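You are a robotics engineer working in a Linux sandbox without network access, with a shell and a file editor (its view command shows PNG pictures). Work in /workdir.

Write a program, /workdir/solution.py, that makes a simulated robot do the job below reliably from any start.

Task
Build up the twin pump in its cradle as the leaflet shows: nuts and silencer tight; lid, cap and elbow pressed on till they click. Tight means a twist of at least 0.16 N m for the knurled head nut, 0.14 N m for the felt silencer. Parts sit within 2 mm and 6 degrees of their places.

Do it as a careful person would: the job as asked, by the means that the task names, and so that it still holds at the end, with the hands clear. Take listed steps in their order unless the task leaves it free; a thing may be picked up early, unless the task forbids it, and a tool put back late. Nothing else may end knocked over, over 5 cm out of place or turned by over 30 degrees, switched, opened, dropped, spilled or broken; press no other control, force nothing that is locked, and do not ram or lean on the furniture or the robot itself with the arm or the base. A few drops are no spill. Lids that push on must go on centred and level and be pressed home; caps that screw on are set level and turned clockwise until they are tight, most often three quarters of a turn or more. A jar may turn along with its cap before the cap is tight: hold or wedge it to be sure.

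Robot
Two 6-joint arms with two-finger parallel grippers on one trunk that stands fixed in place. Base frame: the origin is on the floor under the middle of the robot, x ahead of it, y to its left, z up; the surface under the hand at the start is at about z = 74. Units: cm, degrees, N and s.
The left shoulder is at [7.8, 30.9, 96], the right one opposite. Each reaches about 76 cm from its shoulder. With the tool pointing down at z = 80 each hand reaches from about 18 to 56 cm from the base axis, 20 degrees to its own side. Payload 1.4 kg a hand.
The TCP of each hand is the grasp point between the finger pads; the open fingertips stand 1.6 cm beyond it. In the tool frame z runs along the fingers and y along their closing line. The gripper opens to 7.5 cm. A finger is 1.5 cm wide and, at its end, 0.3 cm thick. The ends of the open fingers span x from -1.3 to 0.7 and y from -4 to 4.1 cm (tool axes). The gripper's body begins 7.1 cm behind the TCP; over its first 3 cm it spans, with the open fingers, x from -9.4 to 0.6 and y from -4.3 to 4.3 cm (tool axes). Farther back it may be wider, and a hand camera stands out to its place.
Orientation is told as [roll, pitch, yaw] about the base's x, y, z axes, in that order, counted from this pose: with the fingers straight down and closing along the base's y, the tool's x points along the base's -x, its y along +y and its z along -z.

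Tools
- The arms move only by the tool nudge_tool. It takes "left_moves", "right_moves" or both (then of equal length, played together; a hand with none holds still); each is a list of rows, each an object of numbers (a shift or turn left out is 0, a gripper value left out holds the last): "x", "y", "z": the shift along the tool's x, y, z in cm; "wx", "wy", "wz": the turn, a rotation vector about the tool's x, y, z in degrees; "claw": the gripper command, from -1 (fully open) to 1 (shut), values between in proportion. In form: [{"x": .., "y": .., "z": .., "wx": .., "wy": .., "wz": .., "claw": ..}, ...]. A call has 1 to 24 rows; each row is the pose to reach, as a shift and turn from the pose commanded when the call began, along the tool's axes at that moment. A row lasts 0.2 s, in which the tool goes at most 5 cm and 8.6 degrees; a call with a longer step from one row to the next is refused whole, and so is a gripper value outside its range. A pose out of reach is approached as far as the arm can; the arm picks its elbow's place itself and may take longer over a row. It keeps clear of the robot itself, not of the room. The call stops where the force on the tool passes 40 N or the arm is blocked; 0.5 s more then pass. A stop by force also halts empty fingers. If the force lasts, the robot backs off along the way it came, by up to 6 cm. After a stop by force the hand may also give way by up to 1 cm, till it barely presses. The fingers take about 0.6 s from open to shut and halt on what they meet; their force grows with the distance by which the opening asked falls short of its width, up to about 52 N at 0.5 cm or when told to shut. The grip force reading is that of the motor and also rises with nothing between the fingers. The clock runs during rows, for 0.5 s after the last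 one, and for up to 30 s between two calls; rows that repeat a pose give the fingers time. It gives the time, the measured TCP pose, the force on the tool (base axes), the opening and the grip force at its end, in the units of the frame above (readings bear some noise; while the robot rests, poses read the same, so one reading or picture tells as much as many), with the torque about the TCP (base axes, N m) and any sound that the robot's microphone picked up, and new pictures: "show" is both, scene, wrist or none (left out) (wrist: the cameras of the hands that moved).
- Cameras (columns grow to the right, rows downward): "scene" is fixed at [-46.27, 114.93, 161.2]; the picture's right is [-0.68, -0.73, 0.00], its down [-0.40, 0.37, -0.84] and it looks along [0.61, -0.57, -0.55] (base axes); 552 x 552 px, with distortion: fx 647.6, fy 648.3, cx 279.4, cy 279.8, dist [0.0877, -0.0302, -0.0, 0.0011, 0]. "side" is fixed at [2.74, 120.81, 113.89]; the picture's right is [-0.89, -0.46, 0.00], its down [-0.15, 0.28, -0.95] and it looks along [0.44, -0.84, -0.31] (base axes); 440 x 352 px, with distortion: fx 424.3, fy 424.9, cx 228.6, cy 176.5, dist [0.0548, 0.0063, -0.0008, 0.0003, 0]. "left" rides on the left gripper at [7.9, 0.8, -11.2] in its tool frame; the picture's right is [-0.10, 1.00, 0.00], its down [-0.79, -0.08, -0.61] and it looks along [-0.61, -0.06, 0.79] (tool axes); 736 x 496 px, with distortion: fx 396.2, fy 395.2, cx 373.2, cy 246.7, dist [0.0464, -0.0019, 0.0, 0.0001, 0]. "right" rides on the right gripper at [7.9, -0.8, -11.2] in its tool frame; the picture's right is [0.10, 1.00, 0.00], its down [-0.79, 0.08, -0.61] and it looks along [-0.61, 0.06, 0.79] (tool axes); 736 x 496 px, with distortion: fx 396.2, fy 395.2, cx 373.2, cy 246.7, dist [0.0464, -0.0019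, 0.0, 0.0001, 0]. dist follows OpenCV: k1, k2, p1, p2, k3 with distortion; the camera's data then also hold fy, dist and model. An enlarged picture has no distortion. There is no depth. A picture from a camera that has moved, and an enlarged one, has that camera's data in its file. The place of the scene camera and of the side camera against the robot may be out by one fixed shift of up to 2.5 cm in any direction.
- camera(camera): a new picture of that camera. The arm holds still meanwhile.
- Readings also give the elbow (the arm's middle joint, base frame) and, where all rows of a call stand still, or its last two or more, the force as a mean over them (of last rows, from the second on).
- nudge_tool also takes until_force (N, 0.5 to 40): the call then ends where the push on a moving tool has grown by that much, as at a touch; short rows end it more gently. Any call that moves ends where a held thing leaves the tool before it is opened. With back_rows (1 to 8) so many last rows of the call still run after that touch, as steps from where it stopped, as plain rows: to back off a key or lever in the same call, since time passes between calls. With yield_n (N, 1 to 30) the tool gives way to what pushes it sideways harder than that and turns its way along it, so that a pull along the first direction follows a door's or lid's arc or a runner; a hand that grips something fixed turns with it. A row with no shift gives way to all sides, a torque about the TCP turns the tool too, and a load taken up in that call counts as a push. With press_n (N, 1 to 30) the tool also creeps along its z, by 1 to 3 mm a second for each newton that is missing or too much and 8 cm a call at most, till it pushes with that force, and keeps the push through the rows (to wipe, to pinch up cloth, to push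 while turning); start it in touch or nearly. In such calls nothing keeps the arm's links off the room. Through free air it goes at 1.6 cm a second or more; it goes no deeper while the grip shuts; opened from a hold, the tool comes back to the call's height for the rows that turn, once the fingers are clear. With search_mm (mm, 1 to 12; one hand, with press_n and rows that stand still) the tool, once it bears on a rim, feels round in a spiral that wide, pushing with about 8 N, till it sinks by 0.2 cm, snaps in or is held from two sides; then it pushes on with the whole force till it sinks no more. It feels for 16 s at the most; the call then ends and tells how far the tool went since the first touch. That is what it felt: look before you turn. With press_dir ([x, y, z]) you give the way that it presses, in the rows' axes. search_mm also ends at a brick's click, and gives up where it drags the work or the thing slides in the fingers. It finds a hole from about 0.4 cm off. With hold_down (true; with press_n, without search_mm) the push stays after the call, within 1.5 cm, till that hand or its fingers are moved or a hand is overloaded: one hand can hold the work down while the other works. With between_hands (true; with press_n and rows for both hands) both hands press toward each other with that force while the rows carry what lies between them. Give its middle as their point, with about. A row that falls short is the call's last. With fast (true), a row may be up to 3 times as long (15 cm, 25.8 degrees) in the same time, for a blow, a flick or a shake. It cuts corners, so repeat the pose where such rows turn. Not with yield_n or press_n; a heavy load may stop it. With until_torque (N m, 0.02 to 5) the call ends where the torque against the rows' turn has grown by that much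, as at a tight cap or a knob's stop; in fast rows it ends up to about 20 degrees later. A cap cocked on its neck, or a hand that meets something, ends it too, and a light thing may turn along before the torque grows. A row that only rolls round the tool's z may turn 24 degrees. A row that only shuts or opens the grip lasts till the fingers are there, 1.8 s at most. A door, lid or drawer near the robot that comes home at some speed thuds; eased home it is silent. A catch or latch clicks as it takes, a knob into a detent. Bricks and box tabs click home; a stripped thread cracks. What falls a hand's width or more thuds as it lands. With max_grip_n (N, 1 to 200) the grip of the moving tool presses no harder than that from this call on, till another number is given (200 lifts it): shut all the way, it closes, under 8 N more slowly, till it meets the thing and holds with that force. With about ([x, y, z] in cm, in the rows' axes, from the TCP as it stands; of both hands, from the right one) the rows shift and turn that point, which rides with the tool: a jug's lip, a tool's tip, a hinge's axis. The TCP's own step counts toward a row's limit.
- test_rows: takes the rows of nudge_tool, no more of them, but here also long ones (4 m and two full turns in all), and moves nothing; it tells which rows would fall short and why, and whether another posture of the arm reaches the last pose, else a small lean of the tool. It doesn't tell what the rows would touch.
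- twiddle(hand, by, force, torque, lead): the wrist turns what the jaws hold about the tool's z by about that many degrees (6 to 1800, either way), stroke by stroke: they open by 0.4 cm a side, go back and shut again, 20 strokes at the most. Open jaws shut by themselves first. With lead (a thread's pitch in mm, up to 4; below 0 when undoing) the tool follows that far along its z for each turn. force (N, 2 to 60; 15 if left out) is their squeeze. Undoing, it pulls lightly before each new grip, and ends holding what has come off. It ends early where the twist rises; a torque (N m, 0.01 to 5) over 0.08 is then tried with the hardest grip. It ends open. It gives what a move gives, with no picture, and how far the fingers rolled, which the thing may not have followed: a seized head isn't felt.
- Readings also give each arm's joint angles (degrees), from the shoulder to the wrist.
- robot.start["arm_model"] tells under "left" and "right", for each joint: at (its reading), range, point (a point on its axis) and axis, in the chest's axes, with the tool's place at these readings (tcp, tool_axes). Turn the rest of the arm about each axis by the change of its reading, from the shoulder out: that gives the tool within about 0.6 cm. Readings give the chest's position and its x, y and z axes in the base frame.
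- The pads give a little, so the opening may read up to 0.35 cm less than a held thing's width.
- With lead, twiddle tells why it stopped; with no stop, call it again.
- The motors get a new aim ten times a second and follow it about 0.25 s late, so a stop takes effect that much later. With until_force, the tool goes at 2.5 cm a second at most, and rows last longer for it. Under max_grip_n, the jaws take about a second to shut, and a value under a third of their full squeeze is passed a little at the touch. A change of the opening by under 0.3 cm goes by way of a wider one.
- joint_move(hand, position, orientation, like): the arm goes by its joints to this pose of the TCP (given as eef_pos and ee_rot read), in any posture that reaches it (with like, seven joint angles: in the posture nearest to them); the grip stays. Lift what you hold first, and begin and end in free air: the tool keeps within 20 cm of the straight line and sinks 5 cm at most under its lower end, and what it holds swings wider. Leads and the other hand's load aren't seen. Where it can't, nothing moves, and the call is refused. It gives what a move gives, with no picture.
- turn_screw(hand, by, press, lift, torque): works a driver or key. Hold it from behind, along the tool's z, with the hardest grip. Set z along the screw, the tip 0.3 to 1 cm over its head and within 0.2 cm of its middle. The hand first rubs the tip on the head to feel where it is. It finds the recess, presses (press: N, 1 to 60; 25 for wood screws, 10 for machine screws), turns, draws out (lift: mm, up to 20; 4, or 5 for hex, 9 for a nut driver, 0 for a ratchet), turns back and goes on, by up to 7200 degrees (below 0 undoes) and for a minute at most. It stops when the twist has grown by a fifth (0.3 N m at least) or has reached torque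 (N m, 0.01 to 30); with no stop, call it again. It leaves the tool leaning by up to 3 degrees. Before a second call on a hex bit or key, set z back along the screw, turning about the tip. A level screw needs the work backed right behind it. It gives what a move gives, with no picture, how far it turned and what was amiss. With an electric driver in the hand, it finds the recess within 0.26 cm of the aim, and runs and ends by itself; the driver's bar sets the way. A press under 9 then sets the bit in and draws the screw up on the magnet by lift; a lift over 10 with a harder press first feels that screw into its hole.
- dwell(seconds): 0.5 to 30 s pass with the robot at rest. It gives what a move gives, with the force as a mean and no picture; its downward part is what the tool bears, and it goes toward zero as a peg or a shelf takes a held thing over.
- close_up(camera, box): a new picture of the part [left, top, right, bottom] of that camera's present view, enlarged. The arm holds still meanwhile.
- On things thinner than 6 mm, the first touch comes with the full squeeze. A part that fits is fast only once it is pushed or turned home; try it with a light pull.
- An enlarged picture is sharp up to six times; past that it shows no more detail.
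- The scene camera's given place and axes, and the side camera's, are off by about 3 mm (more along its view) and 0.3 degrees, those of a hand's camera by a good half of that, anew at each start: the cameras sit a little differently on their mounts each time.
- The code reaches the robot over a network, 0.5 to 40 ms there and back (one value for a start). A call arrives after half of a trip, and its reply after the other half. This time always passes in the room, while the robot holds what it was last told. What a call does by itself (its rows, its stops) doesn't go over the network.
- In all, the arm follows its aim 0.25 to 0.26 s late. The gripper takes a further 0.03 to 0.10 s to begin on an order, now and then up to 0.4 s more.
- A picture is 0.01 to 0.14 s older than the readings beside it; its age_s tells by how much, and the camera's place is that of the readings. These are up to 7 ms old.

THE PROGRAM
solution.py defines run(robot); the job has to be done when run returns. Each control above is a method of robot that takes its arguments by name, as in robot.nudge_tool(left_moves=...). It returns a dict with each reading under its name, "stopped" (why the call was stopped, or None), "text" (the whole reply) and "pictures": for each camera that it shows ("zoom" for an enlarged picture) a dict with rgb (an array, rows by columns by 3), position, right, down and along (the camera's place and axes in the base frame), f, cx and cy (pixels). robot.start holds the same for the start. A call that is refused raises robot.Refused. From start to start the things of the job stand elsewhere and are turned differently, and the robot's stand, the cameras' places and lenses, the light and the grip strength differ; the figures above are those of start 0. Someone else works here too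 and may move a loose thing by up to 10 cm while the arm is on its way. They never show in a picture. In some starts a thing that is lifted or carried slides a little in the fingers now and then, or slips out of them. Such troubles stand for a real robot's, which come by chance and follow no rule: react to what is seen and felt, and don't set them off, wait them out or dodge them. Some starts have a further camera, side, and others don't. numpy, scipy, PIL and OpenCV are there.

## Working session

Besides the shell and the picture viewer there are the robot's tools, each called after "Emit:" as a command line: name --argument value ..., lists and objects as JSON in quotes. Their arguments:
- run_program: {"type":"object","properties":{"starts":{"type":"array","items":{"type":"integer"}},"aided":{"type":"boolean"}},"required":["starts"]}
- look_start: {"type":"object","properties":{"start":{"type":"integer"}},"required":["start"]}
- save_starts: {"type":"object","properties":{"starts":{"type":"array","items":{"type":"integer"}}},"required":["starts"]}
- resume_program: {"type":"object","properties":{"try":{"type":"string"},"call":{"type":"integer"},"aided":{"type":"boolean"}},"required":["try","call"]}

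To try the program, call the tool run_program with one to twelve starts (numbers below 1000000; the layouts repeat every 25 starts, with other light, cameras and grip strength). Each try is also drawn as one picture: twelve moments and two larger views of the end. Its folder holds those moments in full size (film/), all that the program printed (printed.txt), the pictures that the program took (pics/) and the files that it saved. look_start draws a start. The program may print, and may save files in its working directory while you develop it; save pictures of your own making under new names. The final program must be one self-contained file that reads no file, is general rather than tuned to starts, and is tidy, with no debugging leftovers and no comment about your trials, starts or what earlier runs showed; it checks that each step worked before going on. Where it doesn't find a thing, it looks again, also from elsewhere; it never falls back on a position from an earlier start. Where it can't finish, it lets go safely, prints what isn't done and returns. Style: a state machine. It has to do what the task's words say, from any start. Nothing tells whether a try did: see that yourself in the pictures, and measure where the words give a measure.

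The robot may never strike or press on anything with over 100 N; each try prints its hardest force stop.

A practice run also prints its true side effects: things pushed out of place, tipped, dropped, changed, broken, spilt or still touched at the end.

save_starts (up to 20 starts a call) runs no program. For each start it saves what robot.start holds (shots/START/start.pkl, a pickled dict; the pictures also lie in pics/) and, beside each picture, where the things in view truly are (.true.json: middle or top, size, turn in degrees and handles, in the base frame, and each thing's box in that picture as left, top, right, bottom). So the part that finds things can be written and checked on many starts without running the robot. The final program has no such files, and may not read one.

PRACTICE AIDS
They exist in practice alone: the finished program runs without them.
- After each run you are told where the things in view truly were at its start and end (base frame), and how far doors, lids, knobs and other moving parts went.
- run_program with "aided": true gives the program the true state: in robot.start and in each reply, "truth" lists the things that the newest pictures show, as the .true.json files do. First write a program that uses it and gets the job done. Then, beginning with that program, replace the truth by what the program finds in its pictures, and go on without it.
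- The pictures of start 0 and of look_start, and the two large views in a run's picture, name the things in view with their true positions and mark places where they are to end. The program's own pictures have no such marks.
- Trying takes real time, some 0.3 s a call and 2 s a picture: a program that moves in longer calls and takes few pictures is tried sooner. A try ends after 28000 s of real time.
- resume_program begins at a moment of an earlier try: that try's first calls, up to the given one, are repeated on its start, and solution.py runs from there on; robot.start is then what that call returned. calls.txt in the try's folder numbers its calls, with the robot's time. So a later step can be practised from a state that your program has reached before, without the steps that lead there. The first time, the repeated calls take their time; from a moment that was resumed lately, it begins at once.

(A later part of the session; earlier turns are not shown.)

```bash
cd /workdir && ls && wc -l src/*.py && cat tools/build.sh tools/freeze.sh && cat dev.py
```

```text
__pycache__
dev.py
devlib.py
frozen
kin.py
load.py
mon.txt
pics
protos.py
py
replay.py
runs
scratch
shots
solution.py
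src
start0
tmp.png
tmp_a.txt
tmp_b.txt
tools
   118 src/a_base.py
   418 src/b_vision.py
   173 src/c_parts.py
   258 src/c_parts_kinds.py
   376 src/d_arm.py
    97 src/e_route.py
   218 src/f_bench.py
   512 src/g_hand.py
   576 src/h_job.py
  2746 total
#!/bin/sh
# builds the self-contained program into $1 (default solution.py)
cd /workdir
./py - "$@" <<'PY'
import glob,sys,re
parts=[open(f).read().strip('\n') for f in sorted(glob.glob('/workdir/src/*.py'))]
text='\n\n\n'.join(parts)+'\n'
text=re.sub(r'\n{4,}','\n\n\n',text)
out=sys.argv[1] if len(sys.argv)>1 else 'solution.py'
compile(text,out,'exec'); open(out,'w').write(text); print(out,len(text.split('\n')),'lines')
PY
#!/bin/bash
# freezes src for a dev batch and writes the dev stub
cd /workdir; rm -rf frozen STOP; cp -r src frozen
cat > solution.py <<'P'
import os, sys
sys.path[:0] = ['/workdir/scratch', '/workdir']
os.environ['SRC'] = '/workdir/frozen'
from dev import *


def run(robot):
    dev_run(robot)
P
"""dev wrapper: logs, checkpoints, overlays. solution.py = `from dev import *` + settings while developing"""
from load import *
import load, traceback, io
class Tap:
    def __init__(s,robot,count=0): s.r=robot; s.start=robot.start; s.Refused=robot.Refused; s.n=count; s.t=robot.start['time_s']; s.texts=open('texts.txt','w'); s.truth=None
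    def __getattr__(s,name):
        def f(**kw):
            try: o=getattr(s.r,name)(**kw)
            finally: s.n+=1
            s.t=o.get('time_s',s.t); s.truth=o.get('truth') or s.truth
            if name not in('camera','close_up'): s.texts.write('#%d %s %s\n%s\n'%(s.n,name,{k:(len(v) if 'moves' in k else v) for k,v in kw.items()},o['text'])); s.texts.flush()
            return o
        return f
TAP=[None]; LOG=[None]
def log(*a):
    LOG[0].write('%4d %6.1f '%(TAP[0].n,TAP[0].t)+' '.join(np.array2string(x,precision=2,suppress_small=True,max_line_width=200) if isinstance(x,np.ndarray) else '%.2f'%x if isinstance(x,float) else str(x) for x in a)+'\n'); LOG[0].flush()
class P(pickle.Pickler):
    def persistent_id(s,o):
        if isinstance(o,Tap): return 'robot'
        if isinstance(o,Kind): return 'kind:'+o.name
        if o is load.HOLDER: return 'HOLDER'
        if o is load.STAND: return 'STAND'
class U(pickle.Unpickler):
    def persistent_load(s,i): return TAP[0] if i=='robot' else [k for k in KINDS if k.name==i[5:]][0] if i.startswith('kind') else getattr(load,i)
def wrapm(cls,name,after):
    old=getattr(cls,name)
    def new(s,*a,**k):
        r=old(s,*a,**k); after(s,r,*a,**k); return r
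    setattr(cls,name,new)
NAMES={id(k.shape):k.name for k in KINDS}; QUIET=[0]
def fit_log(f,r,*a,**k):
    if QUIET[0] or not TAP[0]: return
    n=NAMES.get(id(f.shape),'pump' if len(f.shape.solids)>5 else 'other'); log('   fit',n,f.score,f.count,f.offset)
    os.makedirs('ov',exist_ok=True); cv2.imwrite('ov/%04d_%s.jpg'%(TAP[0].n,n.replace(' ','_')),overlay(f)[...,::-1],[1,85])
wrapm(Fit,'run',fit_log)
_scan=Bench.scan
def scan(s,*a):
    QUIET[0]=1
    try: _scan(s,*a)
    finally: QUIET[0]=0
    if TAP[0]: log('   scan',len(s.loose),'sure',sum(p.belief>1 for p in s.loose),[(p.kind.name,p.place[:2].round().tolist()) for p in s.loose if p.belief<2 and TAP[0].n>80][:3])
Bench.scan=scan
wrapm(Arm,'settle',lambda s,r,goal,point=(0,0,0),*a,**k: log('   settle',r,s.miss(goal,point)))
wrapm(Arm,'grip',lambda s,r,w,*a,**k: log('   grip',float(w),'->',s.width,r[s.side+'_finger_force']))
def rel(s):
    if s.part is None: return (s.tool@[0,0,1.5,1])[:3]
    T=inverse(s.gauge.pump)@s.tool@s.hold; return np.r_[T[:3,3],turn_of(T@pose(yaw=-yaw_of(T)))[:2],yaw_of(T)]
wrapm(Hand,'sink',lambda s,r,d,*a: log('   sink',float(d),float(r),rel(s),s.force,s.clicks))
wrapm(Arm,'bear',lambda s,r,f,*a: log('   bear',f,rel(s),s.force,s.clicks))
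def st(h,tag):
    r=h.reply; T=inverse(h.gauge.pump)@h.tool
    lag=h.aim-h.joints-h.sag; J=h.rates(h.TIPS); Jm=np.r_[J[:3]*np.degrees(1)/100,J[3:]]
    W=np.linalg.solve(Jm.T,lag*h.STIFFNESS)
    log(tag,(T@[0,0,1.5,1])[:3],'yaw %.1f'%(yaw_of(T@pose(rotation=DOWNWARD))),'lag',lag,'W',W[[0,1,2,5]],'tq %.2f'%r[h.side+'_ft_torque'][2],'F',h.force,'w %.2f'%h.width,(r['stopped'] or '')[:60],r['text'].partition('heard:')[2][:20].split('\n')[0])
wrapm(Hand,'swing',lambda s,r,*a,**k: st(s,'   swing'))
wrapm(Hand,'see_hold',lambda s,r,*a: log('   hold',step_of(inverse(s.grasp.hold)@s.hold)))
_creep=Arm.creep
def creep(s,goal,point,scales,*a,**k):
    m=s.miss(goal,point); ch=s.best_change(m,point,scales); j=s.joints.copy(); a0=s.aim.copy(); _creep(s,goal,point,scales,*a,**k)
    with open('creep.txt','a') as f: f.write(json.dumps([TAP[0].n,s.side]+[x.round(3).tolist() for x in (m,ch,j,a0,s.aim,s.joints,s.miss(goal,point))])+'\n')
Arm.creep=creep
wrapm(Hand,'see_part',lambda s,r,p,d: log('   see',r,p.place,yaw_of(p.pose),'tips',carry(s.tool,s.TIPS)) if d==0.5 or not r else None)
wrapm(Hand,'see_seated',lambda s,r,p,*a: log('   seated',r,p.place,tilt_of(p.pose)))
wrapm(Arm,'regain',lambda s,r: log('   regain',s.astray,s.aim-s.joints))
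def describe(job):
    p=job.plan
    if job.state=='approach' and p: return '%s %s at %s tilt %s cost %.1f -> %s'%(p.hand.side,p.part.kind.name,p.part.place[:2].round(1),p.grasp.tilt if p.grasp else '',p.cost,'seat' if p.then=='bring' else 'drag %s dip %.1f'%(p.target[:2].round(1),p.grasp.depth) if p.then=='drag' else p.target[:2,3].round(1))
    return ''
class Bug(Exception): pass
def log_truth(job):
    T=TAP[0].truth; T=T.get('things',T) if isinstance(T,dict) else T
    if T: json.dump(T,open('ck/%d.truth.json'%TAP[0].n,'w'),default=lambda x:np.asarray(x).tolist())
def retest(job,plan):
    log('RETEST'); keep=job.plan; job.plan=plan; job.bench.fitted.remove(plan.part)
    try: job.screw(); job.fitter.see_seated(plan.part)
    except Trouble as t: log('RETEST failed',t); job.fitter.back_off()
    job.bench.fitted.append(plan.part); job.plan=keep; log('RETEST end')
RETEST=[False]
def dev_run(robot,resume=None,setup=None,until=None):
    """resume=(try folder, call)"""
    TAP[0]=Tap(robot,resume[1] if resume else 0); LOG[0]=open('log.txt','w'); os.makedirs('ck',exist_ok=True)
    if resume:
        job=U(open('/workdir/runs/%s/ck/%d.pkl'%resume,'rb')).load()
    else: job=Job(TAP[0])
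    if setup: setup(job)
    t0=time.process_time(); nuts=[]
    while job.state:
        for h in job.hands: h.lens._slopes=h.lens._distances=h.lens._colours=None; h.lens.rgb=None; h.reply={k:v for k,v in h.reply.items() if k!='pictures'}
        P(open('ck/%d.pkl'%TAP[0].n,'wb')).dump(job)
        if until and until(job) or os.path.exists('/workdir/STOP') or os.path.exists('STOP'): break
        log(job.state.upper(),job.steps[0].kind.name if job.steps else '',describe(job),'cpu %.0f'%(time.process_time()-t0))
        n=len(job.bench.fitted)
        job.mishaps=(Trouble,robot.Refused,Bug)
        try: job.advance()
        except Exception:
            traceback.print_exc(limit=-3); log(traceback.format_exc()); job.troubles+=3; job.broken_off=job.state; job.state='recover' if job.troubles<=8 and job.state!='give_up' else None
        if job.state in('recover','give_up'): log('TROUBLE',job.broken_off)
        if len(job.bench.fitted)>n: p=job.bench.fitted[-1]; log('FITTED',p.kind.name,np.r_[p.place,turn_of(p.pose@pose(yaw=-yaw_of(p.pose)))[:2],yaw_of(p.pose)]); log_truth(job)
        if len(job.bench.fitted)>n and p.kind is NUT:
            nuts.append(job.plan)
            if RETEST[0] and len(nuts)%2==0: retest(job,nuts[-2])
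    print('fitted',len(job.bench.fitted),'pump',job.bench.gauge.pump[:3,3] if job.bench.leaflets is not None else '')
    return job
```

```bash
cd /workdir && cat src/a_base.py src/c_parts.py src/c_parts_kinds.py
```

```text
"""Builds up the twin pump in its cradle with a two-armed robot.

Lengths are in cm and angles in degrees. Poses are 4 x 4 matrices.
"""
import contextlib
import itertools

import cv2
import numpy as np
from scipy.sparse.csgraph import dijkstra
from scipy.spatial import ConvexHull
from scipy.spatial.transform import Rotation

cv2.setNumThreads(1)

TABLE = 74.0
BED = TABLE + 0.3
UP = np.array([0.0, 0.0, 1.0])
DOWNWARD = np.diag([-1.0, 1.0, -1.0])


# ---------------------------------------------------------------- geometry

def turn(vector):
    """Rotation matrix of a rotation vector."""
    return cv2.Rodrigues(np.radians(np.asarray(vector, float)))[0]


def turn_of(matrix):
    """Rotation vector of a rotation matrix."""
    return Rotation.from_matrix(matrix[:3, :3]).as_rotvec(degrees=True)


def pose(position=(0, 0, 0), rotation=None, yaw=0.0):
    out = np.eye(4)
    out[:3, :3] = turn([0, 0, yaw]) if rotation is None else rotation
    out[:3, 3] = position
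    return out


def inverse(a):
    return pose(-a[:3, :3].T @ a[:3, 3], a[:3, :3].T)


def carry(a, points):
    return np.asarray(points, float) @ a[:3, :3].T + a[:3, 3]


def shifted(a, shift):
    return pose(a[:3, 3] + shift, a[:3, :3])


def swung(point, vector):
    """Pose of a turn about this point."""
    return pose(point - turn(vector) @ point, turn(vector))


def between(start, goal):
    """Poses along a straight move, without its start."""
    shift, turned = goal[:3, 3] - start[:3, 3], turn_of(goal[:3, :3] @ start[:3, :3].T)
    shares = np.linspace(0, 1, int(max(norm(shift) / 0.6, norm(turned) / 3)) + 2)[1:]
    return np.array([pose(start[:3, 3] + share * shift, turn(share * turned) @ start[:3, :3]) for share in shares])


def step(six):
    """Pose of a small step: three shifts and a rotation vector."""
    return pose(six[:3], turn(six[3:]))


def step_of(a):
    return np.r_[a[:3, 3], turn_of(a)]


def adjoint(a):
    """Maps a small step in the frame that `a` describes to one in its parent frame."""
    out = np.zeros((6, 6))
    out[:3, :3] = out[3:, 3:] = a[:3, :3]
    out[:3, 3:] = np.radians(np.cross(a[:3, 3], a[:3, :3].T).T)
    return out


def spread(shift, angle):
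    """Covariance of a small step."""
    return np.diag(np.r_[np.broadcast_to(shift, 3), np.broadcast_to(angle, 3)].astype(float) ** 2)


def unit(v):
    return v / np.maximum(np.linalg.norm(v, axis=-1, keepdims=True), 1e-9)


def norm(v):
    return float(np.linalg.norm(v))


def wrap(angle, period=360.0):
    return (angle + period / 2) % period - period / 2


def heading(v):
    return float(np.degrees(np.arctan2(v[1], v[0])))


def yaw_of(a):
    return heading([a[0, 0] + a[1, 1], a[1, 0] - a[0, 1]])


def tilt_of(a):
    return float(np.degrees(np.arccos(np.clip(a[2, 2], -1, 1))))


def level_dir(angle):
    return np.array([np.cos(np.radians(angle)), np.sin(np.radians(angle)), 0.0])


def leaning(yaw, tilt):
    """Rotation of a tool that points down, turned by `yaw`, with its tips swung forward by `tilt`."""
    return turn([0, 0, yaw]) @ turn([0, -tilt, 0]) @ DOWNWARD


# ---------------------------------------------------------------- the hand, the pump and its parts

def camera_mount(side):
    """The hand camera's pose in the tool frame, as built."""
    mirror = 1 if side == "left" else -1
    axes = [[-0.0985 * mirror, 0.9951, 0], [-0.7874, -0.078 * mirror, -0.6116], [-0.6085, -0.0608 * mirror, 0.7912]]
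    return pose([7.9, 0.8 * mirror, -11.25], Rotation.from_matrix(np.transpose(axes)).as_matrix())


def hand_balls(side, width):
    """Centres and radii of balls that fill the hand, in the tool frame. The fingers' ends come first."""
    balls = []
    for z, back, thick in ((1.3, -0.8, 0.32), (0.7, -1.3, 0.42), (0.0, -1.8, 0.53), (-0.8, -2.4, 0.65),
                           (-1.7, -3.1, 0.9), (-2.7, -3.9, 1.3), (-3.9, -4.9, 1.8), (-5.4, -7.8, 2.4)):
        radius = thick / 2
        for x in np.linspace(0.65 - radius, back + radius, int((0.65 - back - thick) / max(radius, 0.45)) + 2):
            balls += [(x, sign * (width / 2 + radius), z, radius + 0.02 * (1.3 - z)) for sign in (-1, 1)]
    reach = max(4.4, width / 2 + 2.6) - 1.1
    balls += [(x, y, -7.9, 1.6) for x in np.linspace(-8.3, 0.1, 5) for y in np.linspace(-reach, reach, 5)]
    balls += [(-4.4, 0, z, 3.5) for z in (-11, -14, -17, -20)] + [(-8.2, 0, -10.5, 2.2)]
    camera = camera_mount(side) @ [0, 0, -1.2, 1]
    balls += [(*np.interp(k, [0, 7], [0, 1]) * (camera[:3] - [-1, 0, -13]) + [-1, 0, -13], 1.0) for k in range(7)]
    balls.append((*camera[:3], 1.75))
    balls = np.array(balls)
    return balls[:, :3], balls[:, 3]


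def hand_cover(width):
    """The solids of the hand that stand in its camera's view, in the tool frame."""
    shape = Shape()
    finger = np.array([(0.6, 0, 1.55), (-0.8, 0, 1.4), (0.6, 0.33, 1.55), (-0.8, 0.33, 1.4), (0.72, 0, -6),
                       (0.72, 2.4, -5.4), (-4.8, 0, -3.8), (-7.8, 0, -5.6), (-7.8, 2.4, -5.6)]) + [0, width / 2, 0]
    shape.solid(finger[:7].tolist() + [(-4.8, width / 2 + 2.0, -5.6)]).solid(finger[4:])
    shape.solid((finger[:7] * [1, -1, 1]).tolist() + [(-4.8, -width / 2 - 2.0, -5.6)]).solid(finger[4:] * [1, -1, 1])
    return shape.prism(outline(10.6, 11 + 0.4 * width, 0, (-4.1, 0)), -10, -6.4)


def finger_shape(side, width):
    """The edges of the fingers and their carriages, in the tool frame."""
    mirror, half = 1 if side == "left" else -1, width / 2
    shape = Shape()
    for sign in (-1, 1):
        back = (-4.743, 0.096, -3.788) if sign < 0 and half > 3 else (-3.553, 0.064, -2.256)
        for corners in ([(0.587, 0.296, 1.379), (0.649, 0.722, -1.274)], [(0.649, 0.722, -1.274), (0.719, 2.325, -5.353)],
                        [(0.437, -0.012, 1.479), (-0.777, -0.012, 1.32)], [(-0.777, -0.012, 1.32), back],
                        [(0.587, 0.03, 1.479), (0.587, 0.15, 1.479)], [(0.587, 0.15, 1.479), (0.587, 0.27, 1.479)]):
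            shape.line((np.array(corners) + [0, half, 0]) * [1, sign * mirror, 1])
    shape.line([(1.145, mirror * (-half - 0.4), -6.574), (1.145, mirror * (-half - 2.0), -6.574)])
    return shape.line([(1.119, mirror * max(half - 3.1, 0.5 - half), -6.756), (1.119, mirror * (half - 0.6), -6.756)])


def leaflet_shape():
    corners = [(0, -21, 1.0), (0, 21, 1.0), (14.9, 21, 27.0), (14.9, -21, 27.0)]
    shape = Shape(0.8)
    for k in range(4):
        shape.line([corners[k - 1], corners[k]])
    return shape.solid(corners + [(x, y, 0) for x in (0, 22) for y in (-21, 21)])



PLAN = outline(8.8, 5.6, 1.02)
BANKS, STUDS = (6.0, -6.0), (3.4, -3.4)


def pump_shape():
    """The bare pump in its cradle. The origin is at the height BED; the capacitor's cup lies toward +x."""
    shape = Shape(0.3).prism(outline(12.4, 22), -0.3, 0.77).loop(outline(12.4, 22), 0.77)
    shape.solid([(x, y, z) for x, z in circle(4.3, (0, 5.6), 16) for y in (-9.6, 9.6)])
    for y in BANKS:
        shape.prism(PLAN + [0, y], 10.1, 10.7).loop(PLAN + [0, y], 10.7).ring(1.87, 10.7, (0, y))
        shape.prism(circle(2.18, (0, y), 20), 12.3, 13.0)
        shape.ring(2.184, 12.99, (0, y)).ring(1.93, 13.25, (0, y)).ring(0.387, 13.615, (0, y))
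        for x in STUDS:
            shape.column(0.294, 11.0, 17.9, (x, y)).prism(circle(0.16, (x, y), 8), 17.9, 18.3).ring(0.164, 18.32, (x, y))
            shape.ring(0.462, 0.98, (np.sign(x) * 5.2, np.sign(y) * 10.0))
            shape.loop(outline(2.6, 2.58, 0, (np.sign(x) * 4.13, y)), 1.7)
    shape.post(1.822, (6, 0, 7.4), (6, 0, 10.06)).prism(circle(1.82, (6, 0), 20), 7.2, 9.85)
    shape.ring(1.822, 10.06, (6, 0)).ring(1.57, 9.85, (6, 0))
    shape.prism(outline(3.4, 4.0, 0, (-4.5, 0)), 7.0, 9.5).prism(outline(2.87, 3.43, 0, (-4.5, 0)), 9.0, 10.09)
    shape.loop(outline(2.87, 3.43, 0, (-4.5, 0)), 10.09).loop(outline(1.034, 2.416, 0, (-4.5, 0)), 10.37)
    for y in (-0.8, 0, 0.8):
        shape.ring(0.223, 10.51, (-4.5, y))
    return shape


def capacitor_shape():
    shape = Shape(0.2).column(1.5, 0, 6.35).ring(1.5, 0.05).ring(1.41, 6.35).ring(1.2, 6.39)
    return shape.ring(1.51, 2.92).ring(1.51, 4.3)


def lid_shape():
    top = outline(3.4, 4.0, 0.15)
    return Shape(0.2, 7.0).prism(top, 0, 1.08).loop(top, 1.08).loop(outline(3.4, 4.0, 0.4), 0)


def cap_shape():
    return Shape(0.15).column(1.775, 0, 1.88).ring(1.775, 0).ring(1.76, 1.88)


def sleeve_shape():
    return Shape(0.25).column(2.5, 0, 3.2).ring(2.5, 0).ring(2.47, 3.2).ring(2.35, 3.2)


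def plate_shape():
    shape = Shape(0.25).block(PLAN, 0, 0.98)
    for sign in (-1, 1):
        shape.ring(0.33, 0.98, (3.4 * sign, 0)).ring(0.33, 0.98, (0, 1.1 * sign))
        shape.post(0.19, (sign, 0, 1.1), (sign, 0, 1.45))
    return shape


def reed_shape():
    shape = Shape(0.15).block(outline(3.41, 1.2, 0.31), 0, 0.77).loop(outline(0.8, 2.81, 0.39), 0.19)
    return shape.prism(outline(0.9, 2.9, 0.4, corners=3), 0, 0.15).ring(0.25, 0.77, (1, 0)).ring(0.25, 0.77, (-1, 0))


def gasket_shape():
    shape = Shape(0.25).loop(PLAN, 0).loop(PLAN, 0.29).loop(outline(4.76, 3.57, 0.4), 0.29)
    for sign in (-1, 1):
        shape.prism(PLAN[PLAN[:, 0] * sign > 0].tolist() + [(2.38 * sign, 2.8), (2.38 * sign, -2.8)], 0, 0.29)
        shape.prism(outline(6, 1.0, 0, (0, 2.3 * sign)), 0, 0.29).ring(0.36, 0.29, (3.4 * sign, 0))
    return shape


def head_shape():
    """A cylinder head; its brass port lies toward -y."""
    shape = Shape(0.25).block(PLAN, 0, 2.19).ring(0.333, 2.19, (3.4, 0)).ring(0.333, 2.19, (-3.4, 0))
    return shape.ring(0.78, 2.2, (0, -1.6)).ring(0.76, 2.2, (0, 1.2))


def nut_shape():
    shape = Shape(0.12).column(1.04, 0.42, 1.4).ring(1.04, 0.42).ring(1.02, 1.4).ring(0.322, 1.4)
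    return shape.prism(circle(0.75, corners=10), 0, 0.42)


def elbow_shape():
    """The push-in elbow; its collar points toward -y."""
    def hoop(radius, y, corners=48):
        return np.insert(circle(radius, (0, 2.02), corners), 1, y, axis=1)
    shape = Shape(0.12).block(outline(1.556, 1.556, 0.21), 0.73, 2.73).column(0.49, 0, 0.73)
    for x, y in outline(1.45, 1.45):
        shape.line([(x, y, 0.85), (x, y, 2.6)])
    shape.post(0.67, (0, -0.78, 2.02), (0, -1.86, 2.02)).post(0.74, (0, -1.86, 2.02), (0, -2.12, 2.02))
    shape.line(hoop(0.74, -1.86), True).line(hoop(0.74, -2.12), True).line(hoop(0.39, -2.12), True)
    return shape.solid(np.r_[hoop(0.74, -1.86, 16), hoop(0.74, -2.12, 16)]).solid(
        np.r_[hoop(0.67, -0.6, 16), hoop(0.67, -1.86, 16)])


def silencer_shape():
    shape = Shape(0.15).column(1.6, 2.48, 5.2).column(0.81, 0.7, 2.38).column(0.49, 0, 0.7)
    shape.ring(1.5, 2.38).ring(1.625, 4.99).ring(1.1, 5.6).ring(0.285, 5.6).ring(0.49, 0)
    return shape.solid(np.r_[at_height(circle(1.6, corners=20), 5.2), at_height(circle(1.3, corners=20), 5.6)])


def pipe_shape():
    """The link pipe, which runs along y. The origin is midway between the ends of its legs."""
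    shape = Shape(0.2).post(0.465, (0, -3.4, 3.55), (0, 3.4, 3.55))
    shape.solid([(x, y, z) for x, z in circle(0.465, (0, 3.55), 12) for y in (-4.4, 4.4)])
    for sign in (-1, 1):
        shape.column(0.465, 0, 2.55, (0, 4.4 * sign)).ring(0.465, 0, (0, 4.4 * sign))
        bend = [(0, sign * y, z) for y, z in circle(1.0, (3.4, 2.55), 12)[:4]]
        for start, end in zip(bend, bend[1:]):
            shape.post(0.465, start, end)
    return shape


def holder_shape():
    """The bar that holds the pipe, and the pipe's bores in it, on the table."""
    shape = Shape(0.3).block(outline(3.2, 20, 0.2, corners=3), 0, 1.16)
    for y in (-8.4, -4.4, 4.4, 8.4):
        shape.ring(0.555, 1.16, (0, y))
    return shape


def dots(z, *points):
    """Points at one height, each with its mirror images about both axes."""
    return at_height(np.unique([(sx * x, sy * y) for x, y in points for sx in (-1, 1) for sy in (-1, 1)], axis=0), z)


def hoop(radius, z, centre=(0, 0), count=12):
    return at_height(circle(radius, centre, count), z)


def surroundings(points, height, colour="mat", enough=0.85):
    """The paint group that asks for this colour all round a thing."""
    return colour, enough, at_height(points[:, :2], 0), at_height(points[:, :2], height)


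class Kind:
    """One kind of part.

    period: the turn after which it looks the same, 0 if it is round.
    grips: for each closing line, its yaw against the part's y, the part's width along it, its middle,
        and how far above the part's foot the fingertips stay.
    lead: how far above its seat it first meets the pump.
    fastening: what makes it fast, if anything: "click" or "screw".
    rests: the heights over the table at which it may lie.
    rim: the height of the edge behind which a finger can rake it in; None if it would fall over.
    holes: x, y and radius of the holes in its top that take a fingertip's corner.
    """

    LEAN = 0.25

    def __init__(self, name, shape, paint, period, grips, lead, fastening=None, rests=(0.0,), rim=None, holes=()):
        self.name, self.shape, self.paint, self.period = name, shape, paint, period
        self.grips, self.lead, self.fastening, self.rests = grips, lead, fastening, rests
        self.rim, self.holes = rim, holes
        self.upright, self.fallen = self, []
        corners = np.concatenate([solid.corners for solid in shape.solids])
        self.hull = corners[ConvexHull(corners).vertices]
        self.height = corners[:, 2].max()
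        self.radius = np.linalg.norm(corners[:, :2], axis=1).max()
        self.inner = -ConvexHull(corners[:, :2]).equations[:, 2].max()
        low, high = corners.min(0), corners.max(0)
        lattice = np.array(list(itertools.product(*(np.linspace(a, b, int((b - a) / 1.6) + 2) for a, b in zip(low, high)))))
        radial = np.linalg.norm(lattice[:, :2], axis=1, keepdims=True)
        self.bulk = np.c_[lattice[:, :2] * np.minimum(self.radius / np.maximum(radial, 1e-6), 1), lattice[:, 2]]

    def alike(self, where):
        """All poses in which the part lies as it does in this one."""
        return np.array([where @ pose(yaw=yaw) for yaw in np.arange(0, 360, self.period or 15)])

    def extent(self, direction, starts=np.zeros(2)):
        """How far the part's outline lies from these points, in a level direction of its own frame."""
        planes = ConvexHull(self.hull[:, :2]).equations
        planes = planes[planes[:, :2] @ direction[:2] > 0.05]
        return ((-planes[:, 2] - starts @ planes[:, :2].T) / (planes[:, :2] @ direction[:2])).min(-1)

    def grasps(self, tilts):
        """The ways to hold the part with the tool leaning by these angles about its closing line."""
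        found = []
        for (yaw, width, middle, floor), tilt in itertools.product(self.grips, tilts):
            for way in (0, 180) if self.period == 360 else (0,):
                rotation = leaning(yaw + way, tilt)
                nip = rotation @ [0.55 * np.clip(tilt / 25, -1, 1), 0, 1.5]
                tool = pose([-nip[0], middle - nip[1], floor - lowest_tip(pose(rotation=rotation))], rotation)
                found.append(Grasp(inverse(tool), width, tilt, self.height - floor))
        return found


class Fallen(Kind):
    """A kind of part that lies with its own direction `down` toward the table.

    `lie` is its pose in the frame in which it lies. That frame has its origin under the part's point `middle`, where
    the fingers shut on it along its direction `closing`, reaching `reach` past that point.
    """

    LEAN = 2.0

    def __init__(self, kind, colours, down, middle, closing, width, reach):
        up = -unit(np.array(down, float))
        ahead = unit(np.cross(closing, up))
        lie = pose(rotation=np.array([ahead, np.cross(up, ahead), up])) @ pose(-np.array(middle))
        height = -carry(lie, kind.hull)[:, 2].min()
        self.lie = shifted(lie, height * UP)
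        self.squared = swung(height * UP, [-np.degrees(np.arcsin(up @ closing)), 0, 0])
        shape = Shape(kind.shape.spacing).add(kind.shape, self.lie)
        super().__init__(kind.name, shape, None, 360, [(0, width, 0, height - reach)], kind.lead)
        around = np.array([way * (self.extent(way) + 0.7) for way in map(level_dir, range(0, 360, 30))])
        self.paint = Paint(*((name, enough, *carry(self.lie, np.array(sets))) for name, enough, *sets in colours),
                           surroundings(around, self.height, enough=0.7))
        self.upright = kind

    def grasps(self, tilts):
        return [Grasp(grasp.hold @ self.squared, grasp.width, grasp.tilt, grasp.depth) for grasp in super().grasps(tilts)]

    def righted(self, grasp):
        """The same grasp, as one of the upright part."""
        hold = grasp.hold @ self.lie
        tilt = np.degrees(np.arctan2(-hold[0, 2], -hold[2, 2]))
        return Grasp(hold, grasp.width, round(tilt), self.upright.height - lowest_tip(inverse(hold)))


def lowest_tip(tools, width=0.0):
    """The height of the lowest corner of the fingers' ends."""
    corners = np.array([(x, y * (width / 2 + 0.3), z, 1) for x, z in ((0.6, 1.5), (-0.8, 1.35)) for y in (-1, 1)])
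    return (tools[..., 2, :] @ corners.T).min(-1)


def finger_ends(width):
    """Points along the edges of the fingers' ends, in the tool frame."""
    loops = [np.array([(0.63, 0.6 * outer, -0.4), (0.6, 0.3 * outer, 1.5), (0.6, 0, 1.5), (0.6, 0.3 * outer, 1.5),
                       (-0.8, 0.3 * outer, 1.35), (-2.1, 0.6 * outer, -0.4)]) for outer in (0, 1)]
    points = np.concatenate([np.linspace(a, b, int(norm(b - a) / 0.07) + 1) for loop in loops for a, b in zip(loop, loop[1:])])
    return np.r_[points + [0, width / 2, 0], points * [1, -1, 1] - [0, width / 2, 0]]


class Grasp:
    """A way to hold a part: `hold` is the part's pose in the tool frame, `depth` how far the fingers reach down it.

    With `sway`, the tool comes at the part leaning toward one finger, and the part squares up as the fingers shut.
    """

    def __init__(self, hold, width, tilt, depth, play=1.5, sway=0.0):
        self.hold, self.width, self.tilt, self.depth, self.sway = hold, width, tilt, depth, sway
        self.wide, self.loose = min(width + play, 7.5), width + 0.6
        self.aside = swung(np.array([0, 0, 1.3]), [sway, 0, 0])

    def swayed(self, sway):
        return Grasp(self.hold, self.width, self.tilt, self.depth, sway=sway)

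    def tool(self, where):
        """The tool's pose at the part, with the fingertips no lower than the table lets them be."""
        tools = pose(UP * np.radians(abs(self.sway)) * (self.wide / 2 - 0.4)) @ where @ inverse(self.hold) @ self.aside
        tools[..., 2, 3] += np.maximum(TABLE - 0.1 - lowest_tip(tools, self.width), 0)
        return tools


class Part:
    """A part that has been seen. `rank` tells how well, `belief` how often, less the times that it failed to show."""

    SURE = 4

    def __init__(self, kind, where, rest=0.0):
        self.kind, self.pose, self.rest = kind, where, rest
        self.rank, self.belief = 0.0, 1

    def clashes(self, other):
        least = max(self.kind.inner + other.kind.inner, self.kind.radius * (self.kind is other.kind), 2.3)
        return norm((self.place - other.place)[:2]) < least

    def confirm(self, sighting):
        """Takes in another sighting of the part. Its pose turns no more than the part's symmetry asks for."""
        self.belief = min(self.belief + 1, self.SURE)
        if sighting.rank > self.rank:
            turned = wrap(yaw_of(sighting.pose) - yaw_of(self.pose))
            self.kind, self.rest, self.rank = sighting.kind, sighting.rest, sighting.rank
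            self.pose = sighting.pose @ pose(yaw=wrap(turned, self.kind.period or 1e-6) - turned)

    @property
    def place(self):
        return self.pose[:3, 3]

    @property
    def level(self):
        """Its pose, set flat on what it rests on."""
        return pose([*self.place[:2], TABLE + self.rest], yaw=yaw_of(self.pose))

    @property
    def fixture(self):
        """The holder or the stand that it rests on, if any."""
        return {PIPE: HOLDER, GASKET: STAND}.get(self.kind) if self.rest else None

    def body(self):
        """Its solids together with those of its fixture."""
        return Shape().add(self.kind.shape).add(self.fixture or Shape(), pose(-self.rest * UP))


AROUND_PLAN = dots(0, (5.1, 0), (5.1, 1.6), (3.6, 3.5), (1.8, 3.5), (0, 3.5))
HEAD_FACE = dots(2.2, (2.4, 0), (3.7, 1.9), (2.0, 2.2), (2.5, 1.0))
STUD_HOLES = [(x, 0, 0.33) for x in STUDS]
HEAD_HOLES = [(0, -1.6, 0.5), (0, 1.2, 0.5)] + STUD_HOLES
BRASS_PORT = ("yellow", 0.45, hoop(0.62, 2.15, (0, -1.6), 8), hoop(0.35, 2.1, (0, -1.6), 8), hoop(0.8, 2.2, (0, -1.6), 8))

CAPACITOR = Kind("capacitor", capacitor_shape(),
                 Paint(("dark", 0.75, hoop(0.7, 6.4)), ("not dark", 0.6, hoop(1.3, 6.35), hoop(1.5, 5.5)),
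                       surroundings(circle(2.1, corners=12), 6.3)),
                 0, [(0, 3.0, 0, 3.6)], 2.22)
LID = Kind("lid", lid_shape(),
           Paint(("yellow", 0.9, dots(1.08, (0, 0), (1.2, 1.5), (1.3, 0), (0, 1.6))),
                 surroundings(dots(0, (2.2, 0), (2.2, 1.4), (1.1, 2.5), (0, 2.5)), 1.08, "not yellow")),
           180, [(0, 4.0, 0, 0.45), (90, 3.4, 0, 0.45)], 0.5, "click", rim=1.08)
CAP = Kind("cap", cap_shape(),
           Paint(("plain", 0.85, np.r_[hoop(0.6, 1.9), hoop(1.35, 1.9)]), ("dark", 0.5, hoop(1.35, 1.9)),
                 surroundings(circle(2.4, corners=12), 1.9)),
           0, [(0, 3.55, 0, 0.4)], 1.48, "click", rim=1.88)
SLEEVE = Kind("sleeve", sleeve_shape(),
              Paint(("plain", 0.7, hoop(2.4, 3.2, count=16), hoop(2.35, 2.0, count=16)),
                    surroundings(circle(3.1, corners=16), 3.2)),
              0, [(0, 5.0, 0, 1.0)], 2.6, rim=3.2, holes=[(0, 0, 2.3)])
PLATE = Kind("valve plate", plate_shape(),
             Paint(("light", 0.85, dots(0.98, (2.3, 0), (3.7, 1.9), (2.0, 2.2), (0.7, 2.1))),
                   ("not yellow", 0.95, dots(0.98, (0.6, 1.6), (0, 2.2), (0, 1.0))), surroundings(AROUND_PLAN, 0.98)),
             180, [(0, 5.6, 0, 0.15)], 4.36, rim=0.98, holes=STUD_HOLES)
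REED = Kind("reed valve", reed_shape(),
            Paint(("blue", 0.75, dots(0.77, (0, 0), (0.45, 0.2), (1.45, 0.2))),
                  surroundings(dots(0, (2.3, 0), (1.4, 1.2)), 0.77, "not blue")),
            180, [(90, 3.41, 0, 0.08), (0, 1.2, 0, 0.24)], 0.72, rim=0.77)
GASKET = Kind("gasket", gasket_shape(),
              Paint(("red", 0.85, dots(0.29, (0, 2.3), (1.8, 2.3), (3.4, 1.7), (3.4, 0.9))),
                    ("not red", 0.9, dots(0.29, (1.5, 1.0), (0, 0))), surroundings(AROUND_PLAN, 0.29, "not red")),
              180, [(0, 5.6, 0, -0.4)], 3.42, rests=(1.7, 0.0), rim=0.29)
BLACK_HEAD = Kind("black head", head_shape(),
                  Paint(("dark", 0.85, HEAD_FACE), BRASS_PORT, surroundings(AROUND_PLAN, 2.19)),
                  360, [(0, 5.6, 0, 0.6)], 3.12, rim=2.19, holes=HEAD_HOLES)
SILVER_HEAD = Kind("silver head", head_shape(),
                   Paint(("light", 0.8, HEAD_FACE), BRASS_PORT, surroundings(AROUND_PLAN, 2.19)),
                   360, [(0, 5.6, 0, 0.6)], 3.12, rim=2.19, holes=HEAD_HOLES)
NUT = Kind("nut", nut_shape(),
           Paint(("plain", 0.8, hoop(0.68, 1.4, count=8)), surroundings(circle(1.6, corners=10), 1.4)),
           0, [(0, 2.06, 0, 0.35)], 1.02, "screw", rim=1.4, holes=[(0, 0, 0.32)])
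ELBOW = Kind("elbow", elbow_shape(),
             Paint(("yellow", 0.7, dots(2.73, (0.4, 0.4), (0, 0))),
                   ("blue", 0.45, *([(x, y, z) for x, z in circle(0.7, (0, 2.02), 8)[1:4]] for y in (-1.8, -2.0, -2.2))),
                   surroundings(dots(0, (1.4, 0), (1.3, 1.3)), 2.73, "not yellow")),
             360, [(90, 1.556, 0, 1.1), (0, 2.9, -0.67, 1.1)], 0.73, "click")
SILENCER = Kind("silencer", silencer_shape(),
                Paint(("paper", 0.8, hoop(0.7, 5.6, count=8)), ("dark", 0.7, hoop(1.45, 5.4)),
                      surroundings(circle(2.2, corners=12), 5.4, "not dark", 0.55)),
                0, [(0, 3.22, 0, 3.2)], 0.72, "screw")
PIPE = Kind("pipe", pipe_shape(),
            Paint(("copper", 0.75, dots(3.6, (0, 0), (0, 1.2), (0, 2.4), (0, 3.6))),
                  ("not copper", 0.9, dots(3.6, (0, 5.6), (1.1, 0), (1.1, 1.8)))),
            180, [(90, 0.93, 0, 2.3)], 0.86, rests=(0.3,))
KINDS = (GASKET, PIPE, BLACK_HEAD, SILVER_HEAD, PLATE, LID, SILENCER, CAPACITOR, SLEEVE, ELBOW, REED, CAP, NUT)

ELBOW_COLOURS = (("yellow", 0.6, np.r_[dots(1.15, (0.4, 0.4)), dots(2.3, (0.4, 0.4))]),
                 ("blue", 0.45, *([(x, y, z)] for x, z in circle(0.65, (0, 2.02), 8) for y in (-1.85, -2.1))),
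                 ("not yellow", 0.5, [(0, -1.4, 2.02), (0, -1.8, 2.02), (0, 0, 0.2)]))
ELBOW.fallen = [Fallen(ELBOW, ELBOW_COLOURS, *way) for side in (-1, 1) for way in (
    ((side, 0, 0), (0, -0.67, 2.02), (0, 1, 0), 2.9, 0.68), ((0.29 * side, -0.62, -0.73), (0, 0, 1.8), (1, 0, 0), 1.556, 0.55))]
ELBOW.fallen.append(Fallen(ELBOW, ELBOW_COLOURS, (0, 1, 0), (0, 0, 1.8), (1, 0, 0), 1.556, 0.45))
SILENCER.fallen = [Fallen(SILENCER, [("dark", 0.75, np.r_[hoop(1.0, 3.1, count=6), hoop(1.0, 4.6, count=6)]),
                                     ("plain", 0.7, np.r_[hoop(0.4, 1.0, count=4), dots(0.3, (0, 0))])],
                          (1, 0, 0), (0, 0, 3.8), (0, 1, 0), 3.22, 0.9)]
CAPACITOR.fallen = [Fallen(CAPACITOR, [("not mat", 0.9, np.concatenate([hoop(1.0, z, count=6) for z in (0.6, 3.2, 5.8)]))],
                           (1, 0, 0), (0, 0, 4.3), (0, 1, 0), 3.0, 0.9)]
NUT.fallen = [Fallen(NUT, [("plain", 0.8, np.r_[hoop(0.7, 0.9, count=8), dots(0.2, (0.3, 0.3))])],
                     (1, 0, 0), (0, 0, 0.9), (0, 1, 0), 2.06, 0.6)]

CRADLE_PAINT = Paint(("copper", 0.4, dots(0.77, (5.8, 0), (5.8, 3), (5.8, 8.5), (4, 10.5), (1.5, 10.5))),
                     ("not mat", 0.9, dots(10.7, (0, 6), (3, 4.5), (3, 7.5), (0, 0))),
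                     ("not copper", 0.95, dots(0, (7.5, 0), (7.5, 5), (7.5, 10), (0, 12.3), (4, 12.3))))
STAND_PAINT = Paint(("not mat", 0.7, AROUND_PLAN - UP))
LEAFLET_RIM = np.array([(0, y, 1.0) for y in range(-20, 21, 4)] + [(14.9, y, 27.0) for y in range(-20, 21, 4)]
                       + [(14.9 * k / 8, y, 1 + 26 * k / 8) for k in range(1, 8) for y in (-21, 21)])
TRUNK = Shape().prism(outline(24.5, 87, 0, (4.2, 0)), 79.3, 86.2)
LEAFLET, HOLDER = leaflet_shape(), holder_shape()
STAND = Shape().prism(outline(12.4, 9.4), 0, 0.7).prism(outline(1.2, 3.6, 0, (2.8, 0)), 0, 1.65).prism(
    outline(1.2, 3.6, 0, (-2.8, 0)), 0, 1.65)
```

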